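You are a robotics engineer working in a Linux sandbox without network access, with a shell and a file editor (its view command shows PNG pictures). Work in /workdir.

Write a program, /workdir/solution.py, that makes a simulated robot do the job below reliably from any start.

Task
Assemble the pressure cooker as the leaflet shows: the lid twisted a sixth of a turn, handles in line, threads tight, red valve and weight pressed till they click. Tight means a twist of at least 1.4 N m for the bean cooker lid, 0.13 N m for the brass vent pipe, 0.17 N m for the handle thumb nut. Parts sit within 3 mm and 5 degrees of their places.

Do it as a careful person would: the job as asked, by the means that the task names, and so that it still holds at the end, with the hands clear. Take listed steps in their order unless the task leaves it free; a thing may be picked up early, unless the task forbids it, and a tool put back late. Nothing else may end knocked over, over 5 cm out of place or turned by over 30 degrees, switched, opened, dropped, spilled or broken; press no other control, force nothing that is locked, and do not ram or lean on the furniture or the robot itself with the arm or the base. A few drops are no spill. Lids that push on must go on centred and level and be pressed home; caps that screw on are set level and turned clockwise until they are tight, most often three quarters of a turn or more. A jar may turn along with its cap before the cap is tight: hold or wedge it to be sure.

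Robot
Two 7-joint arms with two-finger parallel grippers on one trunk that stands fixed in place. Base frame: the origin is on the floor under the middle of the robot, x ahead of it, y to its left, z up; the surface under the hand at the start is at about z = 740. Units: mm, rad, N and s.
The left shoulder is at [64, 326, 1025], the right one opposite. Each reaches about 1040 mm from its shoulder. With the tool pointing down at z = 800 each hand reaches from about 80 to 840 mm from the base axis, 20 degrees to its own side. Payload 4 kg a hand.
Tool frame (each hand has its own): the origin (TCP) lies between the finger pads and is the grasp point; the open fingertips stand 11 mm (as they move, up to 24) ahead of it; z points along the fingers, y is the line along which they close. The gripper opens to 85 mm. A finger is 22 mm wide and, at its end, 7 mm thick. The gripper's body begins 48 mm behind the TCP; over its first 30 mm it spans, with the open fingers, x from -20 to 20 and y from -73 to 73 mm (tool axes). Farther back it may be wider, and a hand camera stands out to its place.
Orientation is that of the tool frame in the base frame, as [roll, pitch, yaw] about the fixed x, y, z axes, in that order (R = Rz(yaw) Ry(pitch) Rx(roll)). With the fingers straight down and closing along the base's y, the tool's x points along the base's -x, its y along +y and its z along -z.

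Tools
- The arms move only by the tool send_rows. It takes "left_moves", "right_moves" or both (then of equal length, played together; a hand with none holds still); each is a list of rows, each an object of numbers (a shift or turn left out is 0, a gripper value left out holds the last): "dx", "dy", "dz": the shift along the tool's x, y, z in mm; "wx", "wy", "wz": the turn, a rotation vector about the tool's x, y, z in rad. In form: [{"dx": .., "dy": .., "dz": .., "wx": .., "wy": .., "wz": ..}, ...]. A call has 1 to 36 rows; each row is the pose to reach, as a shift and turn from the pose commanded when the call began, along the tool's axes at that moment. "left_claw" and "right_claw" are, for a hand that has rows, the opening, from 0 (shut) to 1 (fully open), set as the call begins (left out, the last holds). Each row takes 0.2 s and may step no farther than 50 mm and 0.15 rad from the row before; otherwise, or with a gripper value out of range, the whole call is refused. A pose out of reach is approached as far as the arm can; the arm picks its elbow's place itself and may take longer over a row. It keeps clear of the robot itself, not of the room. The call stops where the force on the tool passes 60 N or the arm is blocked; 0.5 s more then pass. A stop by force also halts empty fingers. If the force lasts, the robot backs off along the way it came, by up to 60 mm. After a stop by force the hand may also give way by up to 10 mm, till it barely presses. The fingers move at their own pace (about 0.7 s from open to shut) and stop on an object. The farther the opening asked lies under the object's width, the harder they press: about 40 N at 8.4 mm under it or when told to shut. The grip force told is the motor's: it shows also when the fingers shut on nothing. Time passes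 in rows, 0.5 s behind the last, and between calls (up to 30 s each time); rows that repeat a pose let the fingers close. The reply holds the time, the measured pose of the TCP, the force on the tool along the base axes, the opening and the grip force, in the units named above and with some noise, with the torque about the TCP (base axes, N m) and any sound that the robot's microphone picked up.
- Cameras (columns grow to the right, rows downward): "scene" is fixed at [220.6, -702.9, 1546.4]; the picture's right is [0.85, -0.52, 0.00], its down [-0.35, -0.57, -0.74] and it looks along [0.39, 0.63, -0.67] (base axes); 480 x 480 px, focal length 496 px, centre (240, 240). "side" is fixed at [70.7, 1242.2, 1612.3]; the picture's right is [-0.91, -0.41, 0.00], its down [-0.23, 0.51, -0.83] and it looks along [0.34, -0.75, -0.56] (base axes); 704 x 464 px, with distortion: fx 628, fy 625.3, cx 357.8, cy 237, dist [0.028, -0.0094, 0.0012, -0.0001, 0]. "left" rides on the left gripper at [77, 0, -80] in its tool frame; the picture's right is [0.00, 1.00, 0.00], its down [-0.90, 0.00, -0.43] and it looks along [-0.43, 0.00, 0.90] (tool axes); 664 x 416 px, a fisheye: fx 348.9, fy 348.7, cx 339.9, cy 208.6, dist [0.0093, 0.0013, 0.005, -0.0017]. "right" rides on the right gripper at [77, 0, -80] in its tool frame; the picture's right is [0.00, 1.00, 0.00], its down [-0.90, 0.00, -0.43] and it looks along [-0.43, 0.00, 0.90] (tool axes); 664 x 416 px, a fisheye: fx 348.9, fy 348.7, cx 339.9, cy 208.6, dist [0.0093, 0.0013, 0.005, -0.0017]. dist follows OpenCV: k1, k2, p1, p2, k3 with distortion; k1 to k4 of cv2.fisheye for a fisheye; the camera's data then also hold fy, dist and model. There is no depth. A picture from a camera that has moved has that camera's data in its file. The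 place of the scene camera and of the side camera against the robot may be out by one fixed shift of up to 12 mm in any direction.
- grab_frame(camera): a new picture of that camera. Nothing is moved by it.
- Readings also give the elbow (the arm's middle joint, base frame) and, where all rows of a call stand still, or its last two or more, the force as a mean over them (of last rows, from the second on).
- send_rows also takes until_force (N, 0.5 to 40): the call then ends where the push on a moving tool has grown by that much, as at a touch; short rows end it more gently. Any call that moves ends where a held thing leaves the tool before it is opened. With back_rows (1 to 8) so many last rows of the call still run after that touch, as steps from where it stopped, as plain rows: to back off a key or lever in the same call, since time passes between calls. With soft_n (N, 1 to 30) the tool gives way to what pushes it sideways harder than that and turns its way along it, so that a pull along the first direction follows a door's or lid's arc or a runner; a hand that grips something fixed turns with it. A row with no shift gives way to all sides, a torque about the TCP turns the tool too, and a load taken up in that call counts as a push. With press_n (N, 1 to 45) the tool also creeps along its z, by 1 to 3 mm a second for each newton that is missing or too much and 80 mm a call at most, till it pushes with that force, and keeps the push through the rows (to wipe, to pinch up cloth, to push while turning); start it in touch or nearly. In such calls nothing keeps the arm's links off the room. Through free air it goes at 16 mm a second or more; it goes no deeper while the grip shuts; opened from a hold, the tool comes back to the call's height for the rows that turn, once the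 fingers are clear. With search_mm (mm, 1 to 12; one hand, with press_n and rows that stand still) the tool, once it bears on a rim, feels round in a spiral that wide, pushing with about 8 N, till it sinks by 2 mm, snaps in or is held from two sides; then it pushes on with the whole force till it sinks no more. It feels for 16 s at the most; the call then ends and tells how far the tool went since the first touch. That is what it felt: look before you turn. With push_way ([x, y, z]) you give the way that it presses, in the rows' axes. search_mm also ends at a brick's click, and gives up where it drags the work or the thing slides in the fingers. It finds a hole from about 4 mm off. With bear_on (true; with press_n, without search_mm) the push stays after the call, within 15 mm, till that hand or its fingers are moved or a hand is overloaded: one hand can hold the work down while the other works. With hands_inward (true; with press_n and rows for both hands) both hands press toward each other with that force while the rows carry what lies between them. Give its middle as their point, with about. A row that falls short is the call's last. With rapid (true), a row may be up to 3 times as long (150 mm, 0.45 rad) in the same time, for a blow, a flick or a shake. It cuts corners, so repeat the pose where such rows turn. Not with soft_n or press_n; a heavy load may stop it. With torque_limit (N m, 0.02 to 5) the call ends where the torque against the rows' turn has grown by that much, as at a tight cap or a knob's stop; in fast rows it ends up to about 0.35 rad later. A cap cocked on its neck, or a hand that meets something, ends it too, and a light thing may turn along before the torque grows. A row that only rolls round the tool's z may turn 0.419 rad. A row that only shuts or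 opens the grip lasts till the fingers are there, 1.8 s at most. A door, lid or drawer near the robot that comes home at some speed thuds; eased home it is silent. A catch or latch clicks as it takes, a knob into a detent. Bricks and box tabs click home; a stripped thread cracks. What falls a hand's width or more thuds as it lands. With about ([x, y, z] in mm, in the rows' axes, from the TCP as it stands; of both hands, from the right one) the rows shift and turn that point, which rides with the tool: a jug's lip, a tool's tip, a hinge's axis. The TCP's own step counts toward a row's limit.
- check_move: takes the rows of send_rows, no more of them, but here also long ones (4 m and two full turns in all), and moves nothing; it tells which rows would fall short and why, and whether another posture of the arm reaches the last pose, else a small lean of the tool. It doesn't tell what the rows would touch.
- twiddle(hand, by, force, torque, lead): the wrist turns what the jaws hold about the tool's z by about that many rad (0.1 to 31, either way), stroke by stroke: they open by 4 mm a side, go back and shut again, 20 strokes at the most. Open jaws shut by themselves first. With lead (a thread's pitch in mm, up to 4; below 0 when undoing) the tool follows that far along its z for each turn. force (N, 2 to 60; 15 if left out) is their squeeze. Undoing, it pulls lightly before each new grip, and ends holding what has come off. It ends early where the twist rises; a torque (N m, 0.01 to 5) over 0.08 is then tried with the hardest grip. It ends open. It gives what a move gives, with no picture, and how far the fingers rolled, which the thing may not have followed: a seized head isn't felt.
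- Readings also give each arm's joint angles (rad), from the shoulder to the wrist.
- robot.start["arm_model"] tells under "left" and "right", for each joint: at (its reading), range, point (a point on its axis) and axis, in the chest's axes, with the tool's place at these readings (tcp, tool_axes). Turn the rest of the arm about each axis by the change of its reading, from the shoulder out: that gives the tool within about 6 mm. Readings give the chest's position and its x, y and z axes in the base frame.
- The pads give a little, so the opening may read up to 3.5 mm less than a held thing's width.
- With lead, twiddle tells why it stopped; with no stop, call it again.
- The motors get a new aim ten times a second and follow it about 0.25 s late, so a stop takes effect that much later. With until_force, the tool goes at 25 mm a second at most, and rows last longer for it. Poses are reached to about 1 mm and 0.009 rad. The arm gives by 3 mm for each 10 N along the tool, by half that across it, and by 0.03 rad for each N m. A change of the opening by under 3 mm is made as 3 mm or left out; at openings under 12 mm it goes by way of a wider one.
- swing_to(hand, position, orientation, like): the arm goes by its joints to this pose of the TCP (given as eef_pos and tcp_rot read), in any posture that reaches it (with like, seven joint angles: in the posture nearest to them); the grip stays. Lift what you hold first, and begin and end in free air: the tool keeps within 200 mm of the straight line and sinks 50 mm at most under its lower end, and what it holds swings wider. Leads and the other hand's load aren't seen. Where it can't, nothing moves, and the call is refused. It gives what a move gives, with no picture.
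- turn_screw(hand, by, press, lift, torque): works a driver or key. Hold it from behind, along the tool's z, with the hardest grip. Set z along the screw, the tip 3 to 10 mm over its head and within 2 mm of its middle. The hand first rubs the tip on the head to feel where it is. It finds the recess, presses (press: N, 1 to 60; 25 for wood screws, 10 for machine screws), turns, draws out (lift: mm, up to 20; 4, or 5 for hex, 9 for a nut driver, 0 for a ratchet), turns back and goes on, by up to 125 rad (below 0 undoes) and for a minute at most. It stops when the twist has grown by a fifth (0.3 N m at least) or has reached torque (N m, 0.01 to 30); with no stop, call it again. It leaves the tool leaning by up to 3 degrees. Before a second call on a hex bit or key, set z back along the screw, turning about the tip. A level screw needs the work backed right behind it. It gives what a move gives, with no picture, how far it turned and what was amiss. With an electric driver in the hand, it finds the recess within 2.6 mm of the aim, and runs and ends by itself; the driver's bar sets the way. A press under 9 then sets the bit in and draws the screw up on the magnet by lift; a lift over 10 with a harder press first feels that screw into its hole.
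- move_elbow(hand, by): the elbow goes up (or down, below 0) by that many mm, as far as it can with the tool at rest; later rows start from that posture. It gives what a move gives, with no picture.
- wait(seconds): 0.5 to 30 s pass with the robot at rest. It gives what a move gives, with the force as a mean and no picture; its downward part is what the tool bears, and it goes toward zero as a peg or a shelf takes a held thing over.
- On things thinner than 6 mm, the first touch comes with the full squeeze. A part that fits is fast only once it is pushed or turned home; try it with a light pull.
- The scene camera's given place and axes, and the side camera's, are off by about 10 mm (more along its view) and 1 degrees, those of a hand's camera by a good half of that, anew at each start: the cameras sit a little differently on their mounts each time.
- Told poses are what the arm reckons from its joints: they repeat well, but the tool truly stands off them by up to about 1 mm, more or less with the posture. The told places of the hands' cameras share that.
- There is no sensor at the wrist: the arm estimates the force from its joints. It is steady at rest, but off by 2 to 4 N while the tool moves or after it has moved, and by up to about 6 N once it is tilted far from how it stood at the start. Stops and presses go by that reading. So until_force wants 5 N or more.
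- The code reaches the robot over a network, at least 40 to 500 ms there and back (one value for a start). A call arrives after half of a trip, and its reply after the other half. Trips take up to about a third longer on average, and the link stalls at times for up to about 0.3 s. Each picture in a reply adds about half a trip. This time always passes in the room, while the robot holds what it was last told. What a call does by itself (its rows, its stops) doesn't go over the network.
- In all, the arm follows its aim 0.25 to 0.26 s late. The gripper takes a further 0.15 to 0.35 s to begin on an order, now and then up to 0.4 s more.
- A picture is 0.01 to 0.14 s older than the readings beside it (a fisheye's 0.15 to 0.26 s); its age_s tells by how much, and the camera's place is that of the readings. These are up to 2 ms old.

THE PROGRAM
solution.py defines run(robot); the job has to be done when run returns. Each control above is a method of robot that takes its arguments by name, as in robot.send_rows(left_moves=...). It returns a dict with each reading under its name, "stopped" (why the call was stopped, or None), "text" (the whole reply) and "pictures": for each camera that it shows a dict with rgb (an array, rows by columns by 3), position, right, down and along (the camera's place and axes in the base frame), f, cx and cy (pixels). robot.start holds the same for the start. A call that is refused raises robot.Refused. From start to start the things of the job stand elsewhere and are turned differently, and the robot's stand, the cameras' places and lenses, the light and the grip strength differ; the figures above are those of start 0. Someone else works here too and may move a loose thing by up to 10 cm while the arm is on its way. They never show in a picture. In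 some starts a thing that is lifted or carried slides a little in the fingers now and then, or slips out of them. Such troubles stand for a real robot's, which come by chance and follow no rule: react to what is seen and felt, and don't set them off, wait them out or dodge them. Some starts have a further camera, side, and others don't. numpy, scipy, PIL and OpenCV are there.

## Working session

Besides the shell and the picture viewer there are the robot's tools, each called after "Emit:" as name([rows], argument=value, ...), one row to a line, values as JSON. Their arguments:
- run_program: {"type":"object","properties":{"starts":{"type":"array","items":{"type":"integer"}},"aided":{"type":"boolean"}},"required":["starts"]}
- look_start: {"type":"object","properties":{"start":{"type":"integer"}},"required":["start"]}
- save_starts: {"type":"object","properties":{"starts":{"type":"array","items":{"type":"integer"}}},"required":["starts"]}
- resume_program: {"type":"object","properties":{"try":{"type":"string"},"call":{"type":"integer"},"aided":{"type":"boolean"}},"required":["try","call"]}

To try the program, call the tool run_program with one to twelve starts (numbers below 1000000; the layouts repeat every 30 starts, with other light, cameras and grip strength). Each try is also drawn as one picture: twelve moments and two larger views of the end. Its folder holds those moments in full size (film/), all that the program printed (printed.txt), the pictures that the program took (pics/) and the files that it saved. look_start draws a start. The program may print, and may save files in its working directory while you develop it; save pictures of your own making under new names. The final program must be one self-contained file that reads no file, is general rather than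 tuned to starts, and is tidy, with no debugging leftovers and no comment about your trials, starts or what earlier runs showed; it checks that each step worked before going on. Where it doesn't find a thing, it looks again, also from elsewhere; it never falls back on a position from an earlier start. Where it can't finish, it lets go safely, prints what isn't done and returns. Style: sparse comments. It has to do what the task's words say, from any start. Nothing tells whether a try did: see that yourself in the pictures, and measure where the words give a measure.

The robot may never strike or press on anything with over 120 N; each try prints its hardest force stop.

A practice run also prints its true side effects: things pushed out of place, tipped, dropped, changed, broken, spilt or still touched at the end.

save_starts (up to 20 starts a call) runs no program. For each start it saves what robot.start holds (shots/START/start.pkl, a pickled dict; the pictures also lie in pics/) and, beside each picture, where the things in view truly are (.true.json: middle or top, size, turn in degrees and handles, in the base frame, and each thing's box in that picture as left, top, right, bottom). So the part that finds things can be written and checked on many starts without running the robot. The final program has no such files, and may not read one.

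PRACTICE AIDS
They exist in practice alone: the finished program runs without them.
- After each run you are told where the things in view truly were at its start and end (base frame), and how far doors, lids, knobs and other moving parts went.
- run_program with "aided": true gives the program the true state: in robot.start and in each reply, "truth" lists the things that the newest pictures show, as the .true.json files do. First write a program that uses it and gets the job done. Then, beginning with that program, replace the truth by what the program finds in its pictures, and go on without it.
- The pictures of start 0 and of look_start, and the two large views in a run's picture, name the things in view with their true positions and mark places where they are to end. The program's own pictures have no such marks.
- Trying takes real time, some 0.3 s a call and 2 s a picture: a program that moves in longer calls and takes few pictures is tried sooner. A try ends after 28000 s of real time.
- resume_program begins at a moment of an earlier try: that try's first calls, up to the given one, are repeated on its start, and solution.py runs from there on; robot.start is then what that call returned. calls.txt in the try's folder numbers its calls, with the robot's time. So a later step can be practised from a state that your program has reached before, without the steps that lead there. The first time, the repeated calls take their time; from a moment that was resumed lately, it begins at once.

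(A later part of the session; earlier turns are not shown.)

```bash
cd /workdir/dev; cat p5_arm.py p6_scene.py p7_look.py
```

```text
# ---------------------------------------------------------------- the arms

FACING_DOWN = np.diag([1.0, -1.0, -1.0])
ROW_KEYS = ("dx", "dy", "dz", "wx", "wy", "wz")


class Trouble(Exception):
    """A step did not work out."""


def hand(p, yaw, pitch=0.0):
    """A tool pose: fingers down, the camera toward yaw; with pitch the fingers lean that way, the camera on top."""
    return Pose(p, turn(UP * yaw) @ turn([0, -pitch, 0]) @ FACING_DOWN)


def row(shift=(0, 0, 0), vector=(0, 0, 0)):
    return dict(zip(ROW_KEYS, map(float, np.r_[shift, vector])))


class Arm:
    def __init__(self, link, name):
        self.link, self.name, self.side = link, name, 1 if name == "left" else -1
        start = link.robot.start
        model, chest = start["arm_model"][name], np.array(start["chest position"])
        self.zero, self.limits = np.array(model["at"]), np.array(model["range"])
        self.points, self.axes = np.array(model["point"]) + chest, unit(model["axis"])
        self.tip = Pose(np.array(model["tcp"]) + chest, Rotation.from_matrix(np.transpose(model["tool_axes"])).as_matrix())
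        self.shoulder = at(self.points[0], self.points[1, 2])
        self.home = hand([430, self.side * 460, 1080], self.side * 0.3)
        self.mount, self.load, self.trimmed, self.aim = None, None, False, self.pose

    def read(self, key):
        return np.array(self.link.readings[f"{self.name}_{key}"], float)

    @property
    def pose(self):
        return Pose(self.read("eef_pos"), Rotation.from_euler("xyz", self.read("tcp_rot")).as_matrix())

    @property
    def gap(self):
        return float(np.clip(self.read("finger_gap"), 0, 86))

    @property
    def force(self):
        return self.read("ft_force")

    def bearing(self, p):
        return heading(p[:2] - self.shoulder[:2])

    def span(self, p):
        return norm(p[:2] - self.shoulder[:2])

    def forward(self, joints):
        place, points, axes = Pose(), [], []
        for point, axis, R in zip(self.points, self.axes, turn(self.axes * (joints - self.zero)[:, None])):
            points.append(place(point))
            axes.append(place.R @ axis)
            place = place @ Pose(point - R @ point, R)
        return place @ self.tip, np.array(points), np.array(axes)

    def posture(self, pose):
        """Joint angles for a pose with the elbow on top, or None where the arm would be near a limit."""
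        wrist = pose([0, 0, -309.5])
        reach, bearing = norm(wrist - self.shoulder), self.bearing(wrist)
        if not 270 < reach < 727:
            return None
        upper, fore = 420.8, 314.3
        elbow = math.acos((reach ** 2 - upper ** 2 - fore ** 2) / (2 * upper * fore))
        lean = math.atan2(self.span(wrist), wrist[2] - self.shoulder[2])
        lean -= math.atan2(fore * math.sin(elbow), upper + fore * math.cos(elbow))
        forearm = turn(UP * bearing) @ turn([0, lean + elbow, 0])
        a, b, c = Rotation.from_matrix(forearm.T @ pose.R @ turn(UP * math.pi)).as_euler("ZYZ")
        if not 0.3 < b < 1.98 or abs(a) > 2.2 or abs(c) > 2.7:
            return None
        return np.array([-self.side * bearing, lean, 0, elbow, self.side * a, b, self.side * c])

    def reaches(self, *poses):
        return all(self.posture(pose) is not None for pose in poses)

    def send(self, rows, opening=None, **more):
        more[self.name + "_moves"] = rows
        if opening is not None:
            more[self.name + "_claw"] = float(np.clip(opening / 85, 0, 1))
        reply = self.link.call("send_rows", **more)
        last = [rows[-1][key] for key in ROW_KEYS]
        self.aim = self.aim @ Pose(last[:3], turn(last[3:]))
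        if reply["stopped"] or "press_n" in more or "about" in more:
            self.aim = self.pose
        elif norm(last[:3]) > 2 and rows[-1] == rows[-2:][0] and "until_force" not in more and norm(self.force) < 12:
            shift, twist = self.pose.p - self.aim.p, turn_of(self.pose.R @ self.aim.R.T)
            self.aim = (self.aim + shift * (0.9 if norm(last[:3]) > 45 or norm(shift) > 3 else 0.5)).turned(twist / 2)
        return reply

    def split(self, pose):
        """A pose's lean from straight down, and its yaw from the arm's bearing."""
        lean = turn_onto(-UP, pose.axis)
        return turn_of(lean), wrap(heading(lean.T @ pose.R[:, 0]) - self.bearing(pose.p))

    def strain(self, pose):
        lean, yaw = self.split(pose)
        return self.span(pose.p) / 40 + abs(yaw) + 12 * norm(lean)

    def route(self, start, goal, step, pivot=None):
        (lean0, yaw0), (lean1, yaw1) = self.split(start), self.split(goal)
        yaw0, yaw1 = yaw0 + self.bearing(start.p), yaw1 + self.bearing(goal.p)
        pivot = np.zeros(3) if pivot is None else pivot
        swing = abs(yaw1 - yaw0) + norm(lean1 - lean0)
        count = max(1, math.ceil(max((norm(goal.p - start.p) + swing * norm(pivot)) / step, swing / 0.13)))
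        poses = []
        for s in np.arange(1, count + 1) / count:
            R = turn(lean0 + s * (lean1 - lean0)) @ hand(UP, yaw0 + s * (yaw1 - yaw0)).R
            poses.append(Pose(start(pivot) + s * (goal(pivot) - start(pivot)) - R @ pivot, R))
        return poses

    def move(self, *goals, step=40.0, opening=None, settle=2, pivot=None, **more):
        """Moves through the goals in straight lines. Gives the reply of the last call."""
        poses, start = [], self.aim
        for goal in goals:
            poses += self.route(start, goal, step, pivot)
            start = goal
        for k in range(0, len(poses), 18):
            part = [self.aim.inv @ pose for pose in poses[k:k + 18]]
            rows = [row(pose.p, turn_of(pose.R)) for pose in part]
            reply = self.send(rows + rows[-1:] * (2 if poses[k + 18:] else settle), opening, **more)
            if reply["stopped"]:
                break
            if norm(self.pose.p - poses[k:k + 18][-1].p) > 10 + 0.03 * norm(part[-1].p):
                raise Trouble(f"the {self.name} arm fell short")
        return reply

    def go(self, *goals, **more):
        """A move through free air."""
        stopped = self.move(*goals, **more)["stopped"]
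        if stopped:
            raise Trouble(f"the {self.name} arm was stopped: {stopped}")

    def approach(self, goal):
        """Comes down to a goal in short moves, each of which corrects what the one before has missed."""
        for height in (9, 4.5, 0):
            self.go(goal + UP * height, step=15)

    def rest(self, rows=2, **more):
        return self.send([row()] * rows, **more)

    def jaws(self, opening):
        self.send([row()], opening)
        self.rest()
        return self.gap

    def swing(self, pose):
        self.link.call("swing_to", hand=self.name, position=pose.p.tolist(), like=self.posture(pose).tolist(),
                       orientation=Rotation.from_matrix(pose.R).as_euler("xyz").tolist())
        self.aim = pose

    def look(self):
        picture = self.link.call("grab_frame", camera=self.name)["pictures"][self.name]
        if self.mount is None:
            axes = Rotation.from_matrix(np.transpose([picture[k] for k in ("right", "down", "along")]))
            self.mount = self.pose.inv @ Pose(picture["position"], axes.as_matrix())
        return View(picture, self.pose, self.mount, self.gap, self.load)

    def calibrate(self):
        """Finds where the camera truly sits from its view of the fingers."""
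        views = []
        for opening in (42, 85):
            self.jaws(opening)
            views.append(self.look())
        tool = self.pose
        shifts = grid((14, 1), (14, 1), (24, 2)) @ views[0].camera.R.T
        guess = tool
        for _ in range(2):
            guess = scan(None, guess, views, shifts, 50)[1]
        found, score = fit(None, guess, views, (10, 10, 10, 0.006, 0.006, 0.006), (6, 4, 2.5, 2, 2))
        if score > 0.4:
            self.mount = found.inv @ tool @ self.mount
        return score > 0.4


class Link:
    def __init__(self, robot):
        self.robot, self.readings, self.clicks = robot, dict(robot.start), 0

    def call(self, name, **arguments):
        try:
            reply = getattr(self.robot, name)(**arguments)
        except self.robot.Refused as refusal:
            raise Trouble(f"{name} was refused: {refusal}") from None
        self.readings.update(reply)
        self.clicks += bool(re.search("heard:.*(snap|click)", reply.get("text", "")))
        return reply


# ---------------------------------------------------------------- where the things are

class Scene:
    def __init__(self):
        self.shapes, self.poses, self.joined = dict(SHAPES), {}, set()

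    def cloud(self, name):
        return self.poses[name](self.shapes[name].cloud)

    def points(self, but=None):
        return np.concatenate([np.zeros((0, 3))] + [self.cloud(name) for name in self.poses if name != but])

    def attach(self, name, host):
        self.shapes[host] = self.shapes[host].plus(self.shapes[name], self.poses[host].inv @ self.poses.pop(name))
        self.joined.add(name)

    def covers(self, name, point):
        """The other things that are near enough to hide a part of this one."""
        reach = KINDS[name].radius + KINDS[name].half + 40
        return [(self.shapes[other], pose) for other, pose in self.poses.items()
                if other != name and np.linalg.norm((self.cloud(other) - point)[:, :2], axis=1).min() < reach]

    def burdens(self, name):
        """The small parts that lie on a large one."""
        return [other for other in SMALL if other in self.poses and name not in SMALL
                and nearest(self.cloud(other)[:, :2], self.cloud(name)[:, :2]) < 3]

    def rate(self, name, pose, views, slack=FLAT, spans=(8, 4, 2, 2)):
        """Fits a thing to the views. Gives its pose and a score from its edges, its paint and its support."""
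        shape, kind = self.shapes[name], KINDS[name]
        pose, score = fit(shape, pose, views, slack, spans, self.covers(name, pose.p))
        share = 0.4 if kind.paint == "steel" else 0.7
        score *= 1 - share + share * painted(shape, pose, views)
        cloud = pose(shape.cloud[::3])
        if kind.tilts and abs(cloud[:, 2].min() - TABLE) > 2.5:
            near = self.points(name)
            if cloud[:, 2].min() < TABLE or nearest(cloud, near[np.abs(near - pose.p).max(1) < 60]) > 3.5:
                score *= 0.6
        return pose, score

    def match(self, name, point, yaw, views):
        """The best pose for a thing seen at a point, and its score."""
        shape, kind = self.shapes[name], KINDS[name]
        views = best_views(views, point) or ([] if kind.tilts else views)
        if not views:
            return Pose(point), 0.0
        if not kind.tilts:
            yaws = [yaw, yaw + math.pi] if kind.half else [0] if name == "ring" else np.arange(0, 360, 4) * DEG
            poses = [level(point, yaw) @ Pose(-np.array(kind.middle)) for yaw in yaws]
            shifts = np.c_[grid((4, 2), (4, 2)), np.zeros(25)]
            tries = sorted((scan(shape, pose, views, shifts, 120) for pose in poses), key=lambda t: -t[0])
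            tries = tries[:2 if kind.half else 1]
            return max((self.rate(name, pose, views) for _, pose in tries), key=lambda t: t[1])
        below = self.points(name)
        below = below[(np.linalg.norm((below - point)[:, :2], axis=1) < 14) & (below[:, 2] < point[2] + 25), 2]
        top = below.max(initial=TABLE)
        rests = np.unique(np.maximum(top - np.arange(0, 30, 4), TABLE))
        sight = np.mean([(view.eye - point) / (view.eye - point)[2] for view in views], 0)
        shifts = np.c_[grid((7.5, 1.5), (7.5, 1.5)), np.zeros(121)]
        shifts = (shifts + (rests - TABLE)[:, None, None] * sight).reshape(-1, 3)
        tries = []
        for R in attitudes(kind):
            pose = Pose(point - R @ kind.middle, R)
            response, pose = scan(shape, pose + sight * (TABLE - pose(shape.cloud)[:, 2].min()), views, shifts, 40)
            tries.append((response, pose))
        tries.sort(key=lambda t: -t[0])
        plain = [t for t in tries if abs(t[1].axis[2]) > 0.999]
        tries = tries[:6] + [t for t in plain if t[1].axis[2] > 0][:1] + [t for t in plain if t[1].axis[2] < 0][:1]
        return max((self.settle(name, pose, views) for _, pose in tries), key=lambda t: t[1])

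    def settle(self, name, pose, views):
        """Fits a small part that may be tilted, and takes it as standing if that fits about as well."""
        pose, score = self.rate(name, pose, views, FREE, (4, 3, 2))
        if abs(pose.axis[2]) > 0.94:
            plumb = pose.turned(turn_of(turn_onto(pose.axis, UP * np.sign(pose.axis[2]))), middle(name, pose))
            plumb, plain = self.rate(name, plumb, views, (8, 8, 2, 1e-4, 1e-4, 0.3), (3, 2))
            if plain * 1.08 > score:
                return plumb, plain * 1.08
        return pose, score * (0.8 if len(KINDS[name].tilts) < 9 and abs(pose.axis[2]) < 0.6 else 1)

    def holds_still(self, name, pose, view, score):
        """Whether a later view shows a thing at its pose, or is too much hidden to tell."""
        shape = self.shapes[name]
        seen = seen_edges(shape, pose, view, self.covers(name, pose.p))[2].sum()
        return seen < 12 or self.rate(name, pose, [view], (1, 1, 0.1, 1e-4, 1e-4, 1e-3), (3, 2))[1] > 0.45 * score

    def find(self, name, views, area, tries=5, height=None):
        """Searches an area for a thing. Gives the poses that it may have, with their scores, the best first."""
        kind, found = KINDS[name], []
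        height = height or TABLE + (13 if kind.tilts else kind.middle[2])
        for _, point, yaw in sorted(sightings(kind, views, height, *area), key=lambda s: -s[0]):
            if len(found) < tries and not self.taken(name, point):
                found.append(self.match(name, point, yaw, views))
                if found[-1][1] > 1.7 * kind.least:
                    break
        return sorted(found, key=lambda t: -t[1])

    def taken(self, name, point):
        """Whether what shows at a point is some other thing."""
        for other, pose in self.poses.items():
            x, y, z = pose.inv(point) - KINDS[other].middle
            off = math.hypot(max(abs(x) - KINDS[other].half, 0), y, z * (other in SMALL))
            if name in SMALL and other not in (name, "ring", "board") and off < KINDS[other].radius and z < 15:
                return True
            if {name, other} == {"ring", "lid"} and off < 40:
                return True
        return False


# ---------------------------------------------------------------- keeping clear

def hand_boxes(gap):
    """The hand as boxes that reach back without end: x from, x to, |y| from, |y| to, and z of the front."""
    tip, half = tip_reach(gap), gap / 2
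    return np.array([(-11, 11, half, half + 7, tip), (-9, 9, half, half + 14, tip - 6),
                     (-20, 20, half, half + 29, tip - 38), (-20, 20, 0, 74, -47), (-57, 38, 0, 39, -85),
                     (38, 100, 0, 16, -83), (0, 80, 0, 53, -143), (-60, 60, 0, 60, -265)], float)


def clearance(tool, gap, points):
    """How near the hand comes to the points."""
    q, boxes = tool.inv(points), hand_boxes(gap)
    x, y, z = q[:, :1], np.abs(q[:, 1:2]), q[:, 2:]
    out = np.maximum.reduce([boxes[:, 0] - x, x - boxes[:, 1], boxes[:, 2] - y, y - boxes[:, 3], z - boxes[:, 4]])
    return float(out.min(initial=1e3))


def lowest(tool, gap):
    """The height of the hand's lowest point."""
    boxes, (a, b, c) = hand_boxes(gap), tool.R[2]
    heights = np.minimum(a * boxes[:, 0], a * boxes[:, 1]) - abs(b) * boxes[:, 3] + c * boxes[:, 4]
    heights[0] += 5.35 * (abs(a) + abs(c) - math.hypot(a, c))
    return tool.p[2] + heights.min()


class Obstacles:
    def __init__(self, points):
        self.points, self.tree = points, cKDTree(points)

    def room(self, tool, gap, load=None, floor=TABLE):
        """How near a hand and its load come to the obstacles or the floor."""
        near = self.points[np.abs(self.points - tool([0, 0, -120]))[:, :2].max(1) < 210]
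        room = min(clearance(tool, gap, near), lowest(tool, gap) - floor)
        if load:
            cloud = SHAPES[load.name].cloud
            cloud = (tool @ load.pose)(cloud[::len(cloud) // 300])
            room = min(room, cloud[:, 2].min() - floor, self.tree.query(cloud, distance_upper_bound=60)[0].min())
        return room


def leaning(arm, point, yaw, lean, distance):
    """A tool pose that points at a point from a distance, leaning away from the shoulder."""
    tool = hand(point + UP * distance, yaw)
    return tool.turned(np.cross(way(arm.bearing(point)), UP) * lean, point)


def raised(arm, pose, height):
    """The pose at no less than a height, drawn in as far as the arm needs."""
    pose = Pose(at(pose.p, max(height, pose.p[2])), pose.R)
    while norm(pose([0, 0, -309.5]) - arm.shoulder) > 722:
        pose -= way(arm.bearing(pose.p)) * 5
    return pose


# ---------------------------------------------------------------- moving about and looking

SWEEP = {"left": ((640, 520), (480, 330), (640, 150)), "right": ((480, -60), (640, -240), (480, -400), (620, -560))}


class Lookout:
    def __init__(self, robot):
        self.link = Link(robot)
        self.left, self.right = self.arms = Arm(self.link, "left"), Arm(self.link, "right")
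        self.scene, self.table, self.views = Scene(), None, []

    def travel(self, arm, goal, opening=None, alone=True):
        """Moves over the things to a pose in free air."""
        if alone:
            self.park(self.right if arm is self.left else self.left)
        obstacles, gap = Obstacles(self.scene.points()), max(arm.gap, opening or 0)
        for height in np.arange(min(arm.aim.p[2], goal.p[2]), 1085, 20):
            stops = raised(arm, arm.aim, height), raised(arm, goal, height)
            if all(obstacles.room(pose, gap, arm.load, TABLE + 20) > 20 for pose in [stops[0], *arm.route(*stops, 25)]):
                break
        arm.go(*stops, goal, opening=opening, step=30 if arm.load else 45)

    def park(self, arm):
        if norm(arm.aim.p - arm.home.p) > 5:
            self.travel(arm, arm.home, alone=False)
            arm.swing(arm.home)

    def sweep(self, twist=0.0):
        """Looks over the whole table; with a twist, from other places."""
        views = {}
        for arm in self.arms:
            for x, y in SWEEP[arm.name]:
                pose = hand([x - 100 * abs(twist), y - 150 * twist, 1060], twist, 25 * DEG)
                self.travel(arm, pose, None if arm.load else 85)
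                views[arm.look()] = arm
        return views

    def search(self, name, views):
        """The poses at which a thing may be seen on the table or, if it is small, on the lid."""
        scene, kind = self.scene, KINDS[name]
        area, on_pot = table_area(views, 245) + [[-12], [12]], TABLE + LID_Z + kind.middle[2]
        found = [] if name == "lid" and "pot" in scene.joined else scene.find(name, views, area)
        if name == "lid" and "ring" in scene.joined:
            found += scene.find(name, views, area, height=on_pot)
        if name == "washer" and "board" in scene.poses:
            pose, score = scene.match(name, scene.poses["board"](PEG), 0, views)
            found.append((pose, 2 * score))
        if name in SMALL and "pot" in scene.joined and "lid" in scene.poses:
            lid = scene.poses["lid"]
            studs = lid([[x, 0, 45] for x in (0, SOCKET_X, STUD_X, PIN_X)])
            found += [t for t in scene.find(name, views, around(lid.p, 100), 4, lid.p[2] + 38)
                      if nearest([middle(name, t[0])], studs) > 16]
        return sorted((t for t in found if t[1] > 0.4 * kind.least), key=lambda t: -t[1])

    def survey(self):
        """Finds all things, and on the way how the cameras sit."""
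        for arm in self.arms:
            arm.swing(arm.home)
        for arm in self.arms:
            if not (arm.calibrate() or arm.calibrate()):
                raise Trouble(f"the {arm.name} camera does not show the fingers")
        views = self.sweep()
        self.table = table_area(views)
        for name, kind in KINDS.items():
            for view, arm in views.items():
                view.camera = view.tool @ arm.mount
            found = self.search(name, list(views))
            sure = found and found[0][1] > max(1.2 * kind.least, 1.6 * max([t[1] for t in found[1:]], default=0))
            if sure:
                self.scene.poses[name] = found[0][0]
            if not sure or name in ("lid", "ring"):
                self.locate(name, {"lid": self.left, "ring": self.right}.get(name), leads=[t[0] for t in found])

    def inspect(self, arm, point, distance):
        """Views a point from three sides."""
        obstacles, views = Obstacles(self.scene.points()), []
        yaws = np.array([-90, 0, 90]) * DEG * (1 if arm.split(arm.aim)[1] < 0 else -1)
        for yaw in yaws + arm.bearing(point):
            for extra, lean in itertools.product((0, 25, 55, 90, 130, 180), (0, 8, 16, 24, 32, 40)):
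                pose = leaning(arm, point, yaw, lean * DEG, distance + extra)
                if arm.reaches(pose) and obstacles.room(pose, arm.gap if arm.load else 85, arm.load) > 21:
                    self.travel(arm, pose, None if arm.load else 85)
                    views.append(arm.look())
                    break
        return views

    def examine(self, name, guess, arm, spot):
        """Looks closely where a thing should be. Gives its pose or None, and other places where it may be."""
        scene, kind = self.scene, KINDS[name]
        scene.poses[name], cloud = guess, guess(scene.shapes[name].cloud)
        point, centre = middle(name, guess), (cloud.min(0) + cloud.max(0)) / 2
        arm = arm or min(self.arms, key=lambda a: a.span(point))
        if spot is not None:
            views = self.inspect(arm, guess(spot), 45)
        else:
            views = self.inspect(arm, at(centre, point[2]), 70 if name in SMALL else 150)
        del scene.poses[name]
        if len(views) < 2:
            return None, []
        if name in SMALL:
            found = [scene.settle(name, guess, views), *scene.find(name, views, around(point, 18), 2, point[2])]
        else:
            found = [scene.rate(name, guess, views), scene.match(name, point, guess.yaw, views)]
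        pose, score = max(found, key=lambda t: t[1])
        if score > kind.least and scene.holds_still(name, pose, views[-1], score):
            if not arm.trimmed and name in ("lid", "ring"):
                pose = fit(SHAPES[name], pose, views, FLAT, (6, 4, 2, 2), lean=0.005)[0]
                arm.mount, arm.trimmed = views[0].tool.inv @ views[0].camera, True
            self.views = views
            return pose, []
        found = scene.find(name, views[-2:], around(point, 130), 4, None if name in SMALL else point[2])
        return None, [pose for pose, score in found if score > 0.6 * kind.least]

    def locate(self, name, arm=None, spot=None, leads=None):
        """Finds a thing exactly: where it was, else near there, else anywhere on the table."""
        leads = leads or [pose for other, pose in self.scene.poses.items() if other == name]
        for twist in (0.45, -0.45, None):
            tried = []
            while leads and len(tried) < 6:
                tried.append(leads.pop(0))
                pose, more = self.examine(name, tried[-1], arm, spot)
                if pose:
                    self.scene.poses[name] = pose
                    return pose
                leads = [p for p in more if sum(norm(p.p - t.p) < 12 for t in tried) < 2][:2] + leads
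            if twist:
                leads = [pose for pose, _ in self.search(name, list(self.sweep(twist)))]
                arm = arm if arm and arm.load else None
        raise Trouble(f"the {name} was not found")
```

```bash
cd /workdir/dev; cat p1_geom.py p2_shape.py p4_models.py dbg.py full.py res.py
```

```text
import collections
import functools
import itertools
import math
import re

import cv2
import numpy as np
from scipy import ndimage
from scipy.linalg import block_diag
from scipy.spatial import cKDTree
from scipy.spatial.transform import Rotation

UP = np.array([0.0, 0.0, 1.0])
DEG = math.pi / 180


def unit(v):
    v = np.asarray(v, float)
    return v / (np.linalg.norm(v, axis=-1, keepdims=True) + 1e-12)


def norm(v):
    return float(np.linalg.norm(v))


def wrap(a):
    return (a + math.pi) % (2 * math.pi) - math.pi


def way(yaw):
    return np.array([math.cos(yaw), math.sin(yaw), 0.0])


def heading(v):
    return math.atan2(v[1], v[0])


def at(p, z):
    return np.array([p[0], p[1], z], float)


def around(p, reach):
    return np.array([p[:2] - reach, p[:2] + reach])


def nearest(points, others):
    return cKDTree(others).query(points)[0].min() if len(others) else math.inf


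def turn(vector):
    return Rotation.from_rotvec(np.asarray(vector, float)).as_matrix()


def turn_of(R):
    return Rotation.from_matrix(R).as_rotvec()


def turn_onto(a, b):
    axis = np.cross(a, b)
    if norm(axis) < 1e-6:
        axis = np.cross(a, [1.0, 0.1, 0.0]) * 1e-6
    return turn(unit(axis) * math.atan2(norm(axis), np.dot(a, b)))


class Pose:
    def __init__(self, p=(0, 0, 0), R=None):
        self.p = np.array(p, float)
        self.R = np.eye(3) if R is None else np.array(R, float)

    def __call__(self, points):
        return np.asarray(points, float) @ self.R.T + self.p

    def __matmul__(self, other):
        return Pose(self(other.p), self.R @ other.R)

    def __add__(self, shift):
        return Pose(self.p + shift, self.R)

    def __sub__(self, shift):
        return Pose(self.p - shift, self.R)

    @property
    def inv(self):
        return Pose(-self.R.T @ self.p, self.R.T)

    @property
    def yaw(self):
        return heading(self.R[:, 0])

    @property
    def axis(self):
        return self.R[:, 2]

    @property
    def tilt(self):
        return math.acos(np.clip(self.R[2, 2], -1, 1))

    def turned(self, vector, about=None):
        about = self.p if about is None else about
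        R = turn(vector)
        return Pose(about + R @ (self.p - about), R @ self.R)


def level(p, yaw=0.0):
    return Pose(p, turn(UP * yaw))


# ---------------------------------------------------------------- shapes

def rounded(x0, x1, y0, y1, r0, r1):
    """A rectangle's outline with corners of radius r0 at x0 and r1 at x1."""
    corners = (x1 - r1, y1 - r1, r1), (x0 + r0, y1 - r0, r0), (x0 + r0, y0 + r0, r0), (x1 - r1, y0 + r1, r1)
    return [(x + r * math.cos(a), y + r * math.sin(a))
            for k, (x, y, r) in enumerate(corners) for a in (k + np.linspace(0, 1, 7 if r else 1)) * math.pi / 2]


def slab(outline, *heights):
    return [[(x, y, z) for x, y in outline] for z in heights]


class Shape:
    """Convex pieces, for hiding, and samples on their edges and painted faces, for matching."""

    def __init__(self, spacing=1.5):
        self.spacing, self.pieces, self.rows, self.faces = spacing, [], [], collections.defaultdict(list)

    def line(self, a, b, n1, n2, sharp=True):
        count = max(1, round(norm(b - a) / self.spacing))
        for s in (np.arange(count) + 0.5) / count:
            self.rows.append(np.r_[a + (b - a) * s, unit(b - a), n1, n2, sharp, norm(b - a) / count])

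    def loft(self, rings, paint=None, edges=True):
        rings = np.array(rings, float)
        ahead = np.roll(rings, -1, 1)
        sides = unit(np.cross(ahead[:-1] - rings[:-1], rings[1:] - rings[:-1]))
        top = unit(np.cross(rings[0] - rings[0, 0], ahead[0] - rings[0, 0]).sum(0))
        normals = np.r_[sides.reshape(-1, 3), [-top, top]]
        points = np.r_[rings[:-1].reshape(-1, 3), [rings[0, 0], rings[-1, 0]]]
        self.pieces.append((normals, (normals * points).sum(1), rings.reshape(-1, 3)))
        for k, i in np.ndindex(*rings.shape[:2]) if edges else ():
            below, above = sides[k - 1, i] if k else -top, sides[k, i] if k < len(sides) else top
            self.line(rings[k, i], ahead[k, i], below, above, below @ above < 0.85)
            if k < len(sides):
                self.line(rings[k, i], rings[k + 1, i], sides[k, i - 1], above, sides[k, i - 1] @ above < 0.6)
            if paint and k < len(sides):
                self.faces[paint].append(np.r_[(rings[k:k + 2, i] + ahead[k:k + 2, i]).mean(0) / 2, above])
            if paint and k in (0, len(sides)):
                self.faces[paint].append(np.r_[0.65 * rings[k, i] + 0.35 * rings[k].mean(0), top if k else -top])
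        return self

    def outline(self, radius, z, x=0.0, count=None):
        count = count or int(np.clip(2 * math.pi * radius / self.spacing, 20, 120))
        a = (np.arange(count) + 0.5) * 2 * math.pi / count
        return np.c_[np.cos(a), np.sin(a), 0 * a] * radius / math.cos(math.pi / count) + [x, 0, z]

    def round(self, profile, paint=None, x=0.0, count=20, edges=True):
        return self.loft([self.outline(r, z, x, count) for r, z in profile], paint, edges)

    def box(self, xs, ys, zs, paint=None, edges=True):
        return self.loft(slab(rounded(*sorted(xs), *sorted(ys), 0, 0), *zs), paint, edges)

    def circle(self, radius, z, x=0.0, facing=UP):
        ring = self.outline(radius, z, x)
        for a, b in zip(ring, np.roll(ring, -1, 0)):
            self.line(a, b, facing, facing)
        return self

    def band(self, radius, z, paint):
        self.faces[paint] += [np.r_[point, UP] for point in self.outline(radius, z)]
        return self

    def plus(self, other, place):
        both, rows = Shape(self.spacing), np.array(other.rows)
        rows[:, :12] = np.hstack([place(rows[:, :3])] + [rows[:, k:k + 3] @ place.R.T for k in (3, 6, 9)])
        both.pieces = self.pieces + [(n @ place.R.T, d + n @ place.R.T @ place.p, place(c)) for n, d, c in other.pieces]
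        both.rows, both.faces = np.r_[self.rows, rows], self.faces
        return both

    def hides(self, eye, points, grow=-0.2):
        hidden = np.zeros(len(points), bool)
        for normals, offsets, _ in self.pieces:
            inside = offsets + grow - points @ normals.T
            closing = (eye - points) @ normals.T
            t = inside / np.where(np.abs(closing) < 1e-9, 1e-9, closing)
            hidden |= np.where(closing < 0, t, 0).max(1, initial=0) < np.where(closing >= 0, t, 1).min(1, initial=1)
        return hidden

    def edges(self, eye):
        """The edges seen from a point: places, directions, lengths, and the way outward where they are outline."""
        rows = self.rows = np.asarray(self.rows)
        sight = unit(eye - rows[:, :3])
        a, b = (sight * rows[:, 6:9]).sum(1), (sight * rows[:, 9:12]).sum(1)
        outward = unit(rows[:, 6:9] * np.abs(b)[:, None] + rows[:, 9:12] * np.abs(a)[:, None]) * (a * b < 0)[:, None]
        keep = (a * b < 0) | ((rows[:, 12] > 0) & (np.minimum(a, b) > 0.12))
        keep[keep] = ~self.hides(eye, rows[keep, :3])
        return rows[keep, :3], rows[keep, 3:6], rows[keep, 13], outward[keep]

    def cloud(self):
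        """Points all over the surface."""
        parts = [np.asarray(rows)[:, :3] for rows in (self.rows, *self.faces.values())]
        for normals, offsets, corners in self.pieces:
            step = np.clip(np.ptp(corners, axis=0).max() / 12, 2.2, 4.5)
            lattice = np.array(list(itertools.product(*map(np.arange, corners.min(0) + 1, corners.max(0), [step] * 3))))
            depth = offsets - lattice @ normals.T
            i, k = np.nonzero((depth < 1.01 * step) & (depth.min(1) > 0)[:, None])
            skin = lattice[i] + normals[k] * depth[i, k, None]
            parts += [corners, skin[(skin @ normals.T - offsets).max(1) < 0.1]]
        points = np.concatenate(parts)
        return points[np.unique(np.round(points / self.spacing), axis=0, return_index=True)[1]]


# ---------------------------------------------------------------- the things (origin in the middle of the foot)

TABLE = 740.0
POT_TOP, POT_LEDGE, LID_Z = 123.0, 117.0, 116.0
BOSS_TOP, PLATE_TOP, STUD_X, PIN_X, SOCKET_X = 41.5, 35.8, 75.0, 135.0, -55.0
PEG = np.array([-55.0, 0.0, 18.0])

SHAPES = {
    "pot": Shape(4.0).circle(102.2, POT_TOP).circle(86.9, 116.1).band(94, POT_LEDGE, "steel")
    .loft(slab(rounded(112.3, 245.3, -14.3, 14.3, 4, 9), 85, 99)).round([(86, 0), (86, 105)], edges=False),
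    "lid": Shape(2.0).circle(106.8, 15.3).band(92, 20, "steel")
    .round([(105, 0), (105, 15), (80, 22.5), (50, 28.3), (10, 31.5)], count=24, edges=False)
    .round([(15.2, 33), (14.15, BOSS_TOP)], "steel", count=32).round([(3.6, BOSS_TOP), (3.6, 53)])
    .round([(10.3, 26), (10.3, 39.1)], "steel", SOCKET_X, 32).circle(5.67, 39.1, SOCKET_X)
    .box((52, 164.8), (-10.45, 10.45), (PLATE_TOP - 3, PLATE_TOP), "steel")
    .round([(2.55, PLATE_TOP), (2.55, 65.7)], x=STUD_X).round([(2.2, PLATE_TOP), (2.2, 46)], x=PIN_X),
    "ring": Shape(4.0).circle(98, 9.5).circle(87.9, 9.5).band(93, 9.5, "cream"),
    "board": Shape(3.0).box((-140, 140), (-35, 35), (0, 10), "wood").round([(8, 10), (8, 20)], x=-110)
    .circle(5, 20, -110).round([(3.3, 10), (3.3, 26)], x=PEG[0], edges=False),
    "handle": Shape(2.0).loft(slab(rounded(-16.7, 170, -14.9, 14.9, 7, 10), 0, 17.6), "black")
    .circle(3.3, 17.6).circle(3.3, 17.6, PIN_X - STUD_X),
    "weight": Shape().round([(13.4, 0), (13.4, 13.8)], "steel", count=36).circle(4.6, 0, facing=-UP)
    .round([(15.8, 13.8), (15.8, 27.5), (12.1, 31.9)], "black", count=36),
    "valve": Shape().round([(3, 0), (4.5, 2), (4.5, 7.4)], "red")
    .round([(8.75, 7.4), (8.75, 17.7), (7.3, 20.2)], "red", count=28),
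    "pipe": Shape().round([(9.5, 0), (9.5, 14)], "brass", count=6).circle(4, 0, facing=-UP)
    .round([(3.75, 14), (3.75, 33.5), (2, 36)], "brass", count=14),
    "washer": Shape().round([(11.2, 0), (11.2, 2.7)], "orange", count=32).circle(4.4, 2.7).circle(4.4, 0, facing=-UP),
    "nut": Shape().round([(12.2, 0), (12.2, 11.8)], "steel", count=32).circle(3, 11.8).circle(3, 0, facing=-UP),
}

# How a thing looks from above: a stadium of a radius and a straight half length, at a point of the thing,
# painted so far inward; the tilts in which it may lie, and the score from which on it counts as seen.
Kind = collections.namedtuple("Kind", "paint middle radius half wall tilts least")
ANY_TILT = (0, 22, 45, 68, 90, 112, 135, 158, 180)
KINDS = {
    "pot": Kind("steel", (0, 0, 122), 102, 0, 15, (), 0.25),
    "lid": Kind("steel", (0, 0, 15), 107, 0, 40, (), 0.15),
    "ring": Kind("cream", (0, 0, 9), 98, 0, 10, (), 0.3),
    "board": Kind("wood", (0, 0, 10), 35, 107, 35, (), 0.3),
    "handle": Kind("black", (76.5, 0, 14), 15, 79, 15, (), 0.3),
    "weight": Kind("black", (0, 0, 16), 15.5, 0, 16, ANY_TILT, 0.25),
    "valve": Kind("red", (0, 0, 10), 9, 0, 9, ANY_TILT, 0.3),
    "pipe": Kind("brass", (0, 0, 11), 10, 0, 10, ANY_TILT, 0.3),
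    "washer": Kind("orange", (0, 0, 1.4), 11.2, 0, 7, ANY_TILT[:5], 0.2),
    "nut": Kind("steel", (0, 0, 6), 12.2, 0, 9, ANY_TILT[:5], 0.25),
}
SMALL = [name for name, kind in KINDS.items() if kind.tilts]


def middle(name, pose):
    return pose(KINDS[name].middle)


# ---------------------------------------------------------------- searching

def stencil(kind, yaw, step):
    """Weights for the two edge channels and the paint of a chart."""
    span = np.arange(-int((kind.half + kind.radius + 10) / step), int((kind.half + kind.radius + 10) / step) + 1) * step
    z = (span + 1j * span[:, None]) * np.exp(-1j * yaw)
    off = z - np.clip(z.real, -kind.half, kind.half)
    d = np.abs(off) - kind.radius
    edge = np.exp(-0.5 * (d / 1.8) ** 2) + (kind.wall < kind.radius < 105) * np.exp(-0.5 * ((d + kind.wall) / 1.8) ** 2)
    edge = -edge / edge.sum() * np.exp(2j * (np.angle(off) + yaw))
    inside, outside = (d < 0) & (d > -kind.wall), (d > 2) & (d < 9)
    return np.dstack([edge.real, edge.imag, 0.5 * (inside / inside.sum() - outside / outside.sum())])


def sightings(kind, views, height, low, high, step=2.0):
    """Lays the views over each other on a level plane. Gives the best places for a kind: response, point, yaw."""
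    margin = kind.half + kind.radius + 10
    xs, ys = (np.arange(a - margin, b + margin, step) for a, b in zip(low, high))
    points = np.dstack([*np.meshgrid(xs, ys), np.full((len(ys), len(xs)), height)])
    chart, total = np.zeros(points.shape), np.zeros(points.shape[:2])
    for view in views:
        pixels = view.project(points)
        weight = view.sample(pixels, view.free) * view.within(pixels, 1) * unit(view.eye - points)[..., 2] ** 5
        chart += np.dstack([edge_field(view.sample(pixels), 0.8), view.paint(kind.paint, pixels)]) * weight[..., None]
        total += weight
    chart /= total[..., None] + 0.03
    best, yaws = np.full(total.shape, -1.0), np.zeros(total.shape)
    for yaw in np.arange(0, 180, 5 if kind.half else 180) * DEG:
        weights = stencil(kind, yaw, step)
        response = sum(cv2.filter2D(chart[..., k], -1, weights[..., k], borderType=cv2.BORDER_CONSTANT) for k in range(3))
        yaws[response > best] = yaw
        best = np.maximum(best, response)
    peaks = (best == ndimage.maximum_filter(best, 13)) & (best > 0.1)
    peaks &= ((points[..., :2] > low) & (points[..., :2] < high)).all(2)
    return list(zip(best[peaks], points[peaks], yaws[peaks]))


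def table_area(views, glare=256):
    """The corners of the table's near part. What is brighter than glare counts as table too."""
    points = np.dstack([*np.meshgrid(np.arange(300, 900, 4), np.arange(-800, 800, 4)), np.full((400, 150), TABLE)])
    seen = np.zeros(points.shape[:2], bool)
    for view in views:
        pixels = view.project(points)
        like = (view.paint("table", pixels) > 0.6) | (view.sample(pixels)[..., 1:].min(2) > glare)
        seen |= like & (view.sample(pixels, view.free) > 0.9) & view.within(pixels)
    labels, _ = ndimage.label(ndimage.binary_opening(seen, iterations=3))
    sizes = np.bincount(labels.ravel())
    table = points[(sizes[labels] > 1500) & (labels > 0), :2]
    return np.array([table.min(0) - 4, table.max(0) + 4]) if len(table) else points[[0, -1], [0, -1], :2]


def attitudes(kind):
    for tilt in np.array(kind.tilts) * DEG:
        count = round(20 * math.sin(tilt))
        for yaw in np.arange(count) * 2 * math.pi / count if count else np.array([0, 20, 40]) * DEG:
            yield turn(UP * yaw) @ turn([0, tilt, 0])


def best_views(views, point, count=3):
    views = [view for view in views if view.shows(point, 4.0)[0]]
    return sorted(views, key=lambda view: norm(view.eye - point) / unit(view.eye - point)[2])[:count]


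import pickle as _pk, os as _os
np.set_printoptions(precision=1, suppress=True, linewidth=170)
TRUTH = {}; QUIET = [False]
_N = [0]
NAMES = {'bean cooker pot':'pot','bean cooker lid':'lid','cooker sealing ring':'ring','valve board':'board','cooker lid handle':'handle','handle thumb nut':'nut','red safety valve':'valve','valve washer':'washer','brass vent pipe':'pipe','valve weight':'weight','pressure cooker leaflet':'leaflet'}
def _note(rep):
    for t in rep.get('truth') or []: TRUTH[NAMES.get(t['name'],t['name'])] = t
_call = Link.call
def _logged(self, name, **a):
    if not TRUTH: _note(self.robot.start)
    rep = _call(self, name, **a); _N[0] += 1; _note(rep)
    if name != 'grab_frame':
        h = a.get('hand') or ('left' if 'left_moves' in a else 'right')
        extra = {k: (round(v,2) if isinstance(v,float) else v) for k, v in a.items() if not k.endswith('moves') and k not in ('hand','position','orientation','like','about')}
        known = ('clock','left_','right_','chest','left joints allow','right joints allow')
        text = ' | '.join(l for l in rep.get('text','').split('\n') if not l.startswith(known))
        text = text.replace('the commanded pose now lies on the row\'s line, as far along as the tool got','').replace('the force on the tool changed by as much as was asked','FORCE')
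        if name == 'twiddle': text += str({k: v for k, v in rep.items() if not k.startswith(known) and k not in ('text','truth','pictures')})
        if h+'_eef_pos' in rep and not QUIET[0]:
            print(f"  #{_N[0]} {rep['clock']} {name[:4]} {h[0]} {extra or ''} p{rep[h+'_eef_pos']} F{rep[h+'_ft_force']} M{rep[h+'_moment']} g{rep[h+'_finger_gap']}/{rep[h+'_grasp_force']} {text}".replace(', ',','))
    return rep
Link.call = _logged
_look = Arm.look
def _saved(self):
    v = _look(self); v.n = _N[0]; picture = self.link.readings['pictures'][self.name]
    _pk.dump(dict(picture, rgb=cv2.imencode('.jpg',picture['rgb'],[cv2.IMWRITE_JPEG_QUALITY,98,cv2.IMWRITE_JPEG_SAMPLING_FACTOR,cv2.IMWRITE_JPEG_SAMPLING_FACTOR_444])[1], pose=(self.pose.p, self.pose.R), mount=(self.mount.p, self.mount.R), gap=self.gap, truth=dict(TRUTH), hand=self.name), open(f'v{_N[0]:04d}.pkl', 'wb'))
    if not QUIET[0]: print(f'  #{_N[0]} look {self.name}')
    return v
Arm.look = _saved
def true_pose(n, T=None):
    t = (T or TRUTH)[n]; c = np.array(t['centre'], float); y = t['yaw']*DEG
    off = {'pot':71.5,'lid':29,'handle':76.5}.get(n,0)
    return level(at(c-off*way(y), c[2]-t['size'][2]/2), y)
def ps(p): return f"{p.p} yaw {p.yaw/DEG:.1f} tilt {p.tilt/DEG:.1f}"

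_send = Arm.send
def _sent(self, *a, **k):
    r = _send(self, *a, **k); m = self.pose.p - self.aim.p
    if SHOWMISS: print('      miss', m, turn_of(self.pose.R @ self.aim.R.T)*1000)
    return r
Arm.send = _sent
SHOWMISS = False


def _wrap(cls, name, before=None, after=None):
    f = getattr(cls, name)
    def g(self, *a, **k):
        if before: before(self, *a, **k)
        r = f(self, *a, **k)
        if after: after(self, r, *a, **k)
        return r
    setattr(cls, name, g)
def _short(a): return ' '.join(x if isinstance(x, str) else x.name for x in a if isinstance(x, (str, Arm)))
def _clock(self): return f"[#{_N[0]} t{self.link.readings.get('clock')}]"
def _tr(n):
    t = TRUTH.get(n)
    return f"true c{t['centre']} s{t['size']} yaw {t.get('yaw')}" if t else ''
def _err(self, n, pose):
    if n not in TRUTH: return ''
    t = TRUTH[n]; c = pose(SHAPES[n].cloud)
    if n in SMALL: d = (c.min(0)+c.max(0))/2 - t['centre']; return f"err {d}"
    tp = true_pose(n); return f"err {pose.p - tp.p} {wrap(pose.yaw - tp.yaw)/DEG:.1f}"
for _n in ('survey','place_pot','seal','close','set_lid','twist_lid','mount','insert','shift','recover','put','tighten','press','sweep'):
    _wrap(Assembly, _n, before=lambda self, *a, _n=_n, **k: print(f"== {_n} {_short(a)} {_clock(self)}"))
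_wrap(Assembly, 'examine', after=lambda self, r, n, *a, **k: print(f"   examine {n}: " + (f"{ps(r[0])} {_err(self, n, r[0])}" if r[0] else f"NONE leads {[ps(p) for p in r[1]]} guess {ps(a[0])} {_tr(n)}"), _clock(self)))
_wrap(Assembly, 'survey', after=lambda self, r: [print(f"   {n}: {ps(p)} {_err(self, n, p)}") for n, p in self.scene.poses.items()])
_wrap(Assembly, 'plan_pot', after=lambda self, r: print(f"   plan_pot {ps(r[0])} {r[1]}"))
_wrap(Assembly, 'reach_for', after=lambda self, r, n, *a: print(f"   grip {n} {r.arm.name} {ps(r.grip)} w{r.width} o{r.opening} final {r.final} gap {r.arm.gap} held {ps(r.arm.load.pose)}", _clock(self)))
_wrap(Assembly, 'check_load', after=lambda self, r, arm: print(f"   load {ps(r)} {_err(self, arm.load.name, arm.pose @ r)}", _clock(self)))
_wrap(Assembly, 'view_closed_pot', after=lambda self, r: print(f'   closed {r/DEG:.1f} pot', _err(self, 'pot', self.scene.poses['pot'])))
_wrap(Assembly, 'feel', after=lambda self, r, *a: print(f"   feel -> {r:.1f}", _clock(self)))
_wrap(Assembly, 'miss', after=lambda self, r, n: print(f"   miss {n} {r[0]:.1f} {r[1]:.1f}"))
import time as _time, traceback as _tb, builtins as _b
_LOG = open('log.txt', 'w', buffering=1); _KEEP = []
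def print(*a, **k):
    line = ' '.join(map(str, a)); _LOG.write(line + '\n')
    if line.startswith(('Setback', 'Not done', 'The cooker')): _KEEP.append(f"#{_N[0]} " + line.replace('Setback: ', '').replace('; the commanded pose is now the measured one', '').replace('was stopped: stopped in row', 'row')[:110])
def _verdict():
    if 'lid' not in TRUTH: return ''
    pot, lid = true_pose('pot'), true_pose('lid'); out = [f"lid {norm((lid.p-pot.p)[:2]):.0f}/{lid.p[2]-pot.p[2]-116:.0f}/{wrap(lid.yaw-pot.yaw)/DEG:.0f}"]
    for n, s in SEATS.items():
        q = lid.inv(true_pose(n).p); out.append(f"{n[:3]} {math.hypot(q[0]-s.x, q[1]):.0f}/{q[2]-s.home:.0f}")
    return ' '.join(out)
_wr = Assembly.wrench
def _wrench(arm, torque, opening):
    seq, send = [], arm.send
    def s2(rows, *a, **k):
        r = send(rows, *a, **k)
        if len(rows) == 3 and rows[0]['wz'] == 0.05: seq.append(round(100 * arm.read('moment')[2]))
        if 'heard' in r['text']: seq.append(re.search('heard:.*', r['text'])[0])
        return r
    arm.send = s2; QUIET[0] = True
    try: r = _wr(arm, OVER or torque, opening)
    finally: del arm.send; QUIET[0] = False
    print('   wrench', r, ' '.join(map(str, seq[:5])), '|', ' '.join(map(str, seq[5:])))
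    return r or (OVER and max(x for x in seq if not isinstance(x, str)) > 35)
Assembly.wrench = staticmethod(_wrench); OVER = 0
_run = run
def run(robot):
    t0 = _time.process_time()
    try: _run(robot)
    except Exception: _LOG.write(_tb.format_exc()); _KEEP.append(_tb.format_exc()[-600:])
    _b.print('\n'.join(_KEEP[-12:])); _b.print('cpu', round(_time.process_time() - t0), _verdict())

def resumed(robot, joined):
    J = Assembly(robot)
    for a in J.arms:
        a.jaws(max(a.gap, 40)); a.go(raised(a, a.aim + UP*60, 1000)); a.swing(a.home)
    for a in J.arms: a.calibrate()
    J.link.call('grab_frame', camera='scene')
    J.table = table_area(J.sweep())
    for n in KINDS: J.scene.poses[n] = true_pose(n) if n in TRUTH else true_pose('pot') + UP*117
    J.scene.poses['lid'] += UP*1
    for n in joined: J.scene.attach(n, 'pot' if n == 'ring' else 'lid')
    return J
```

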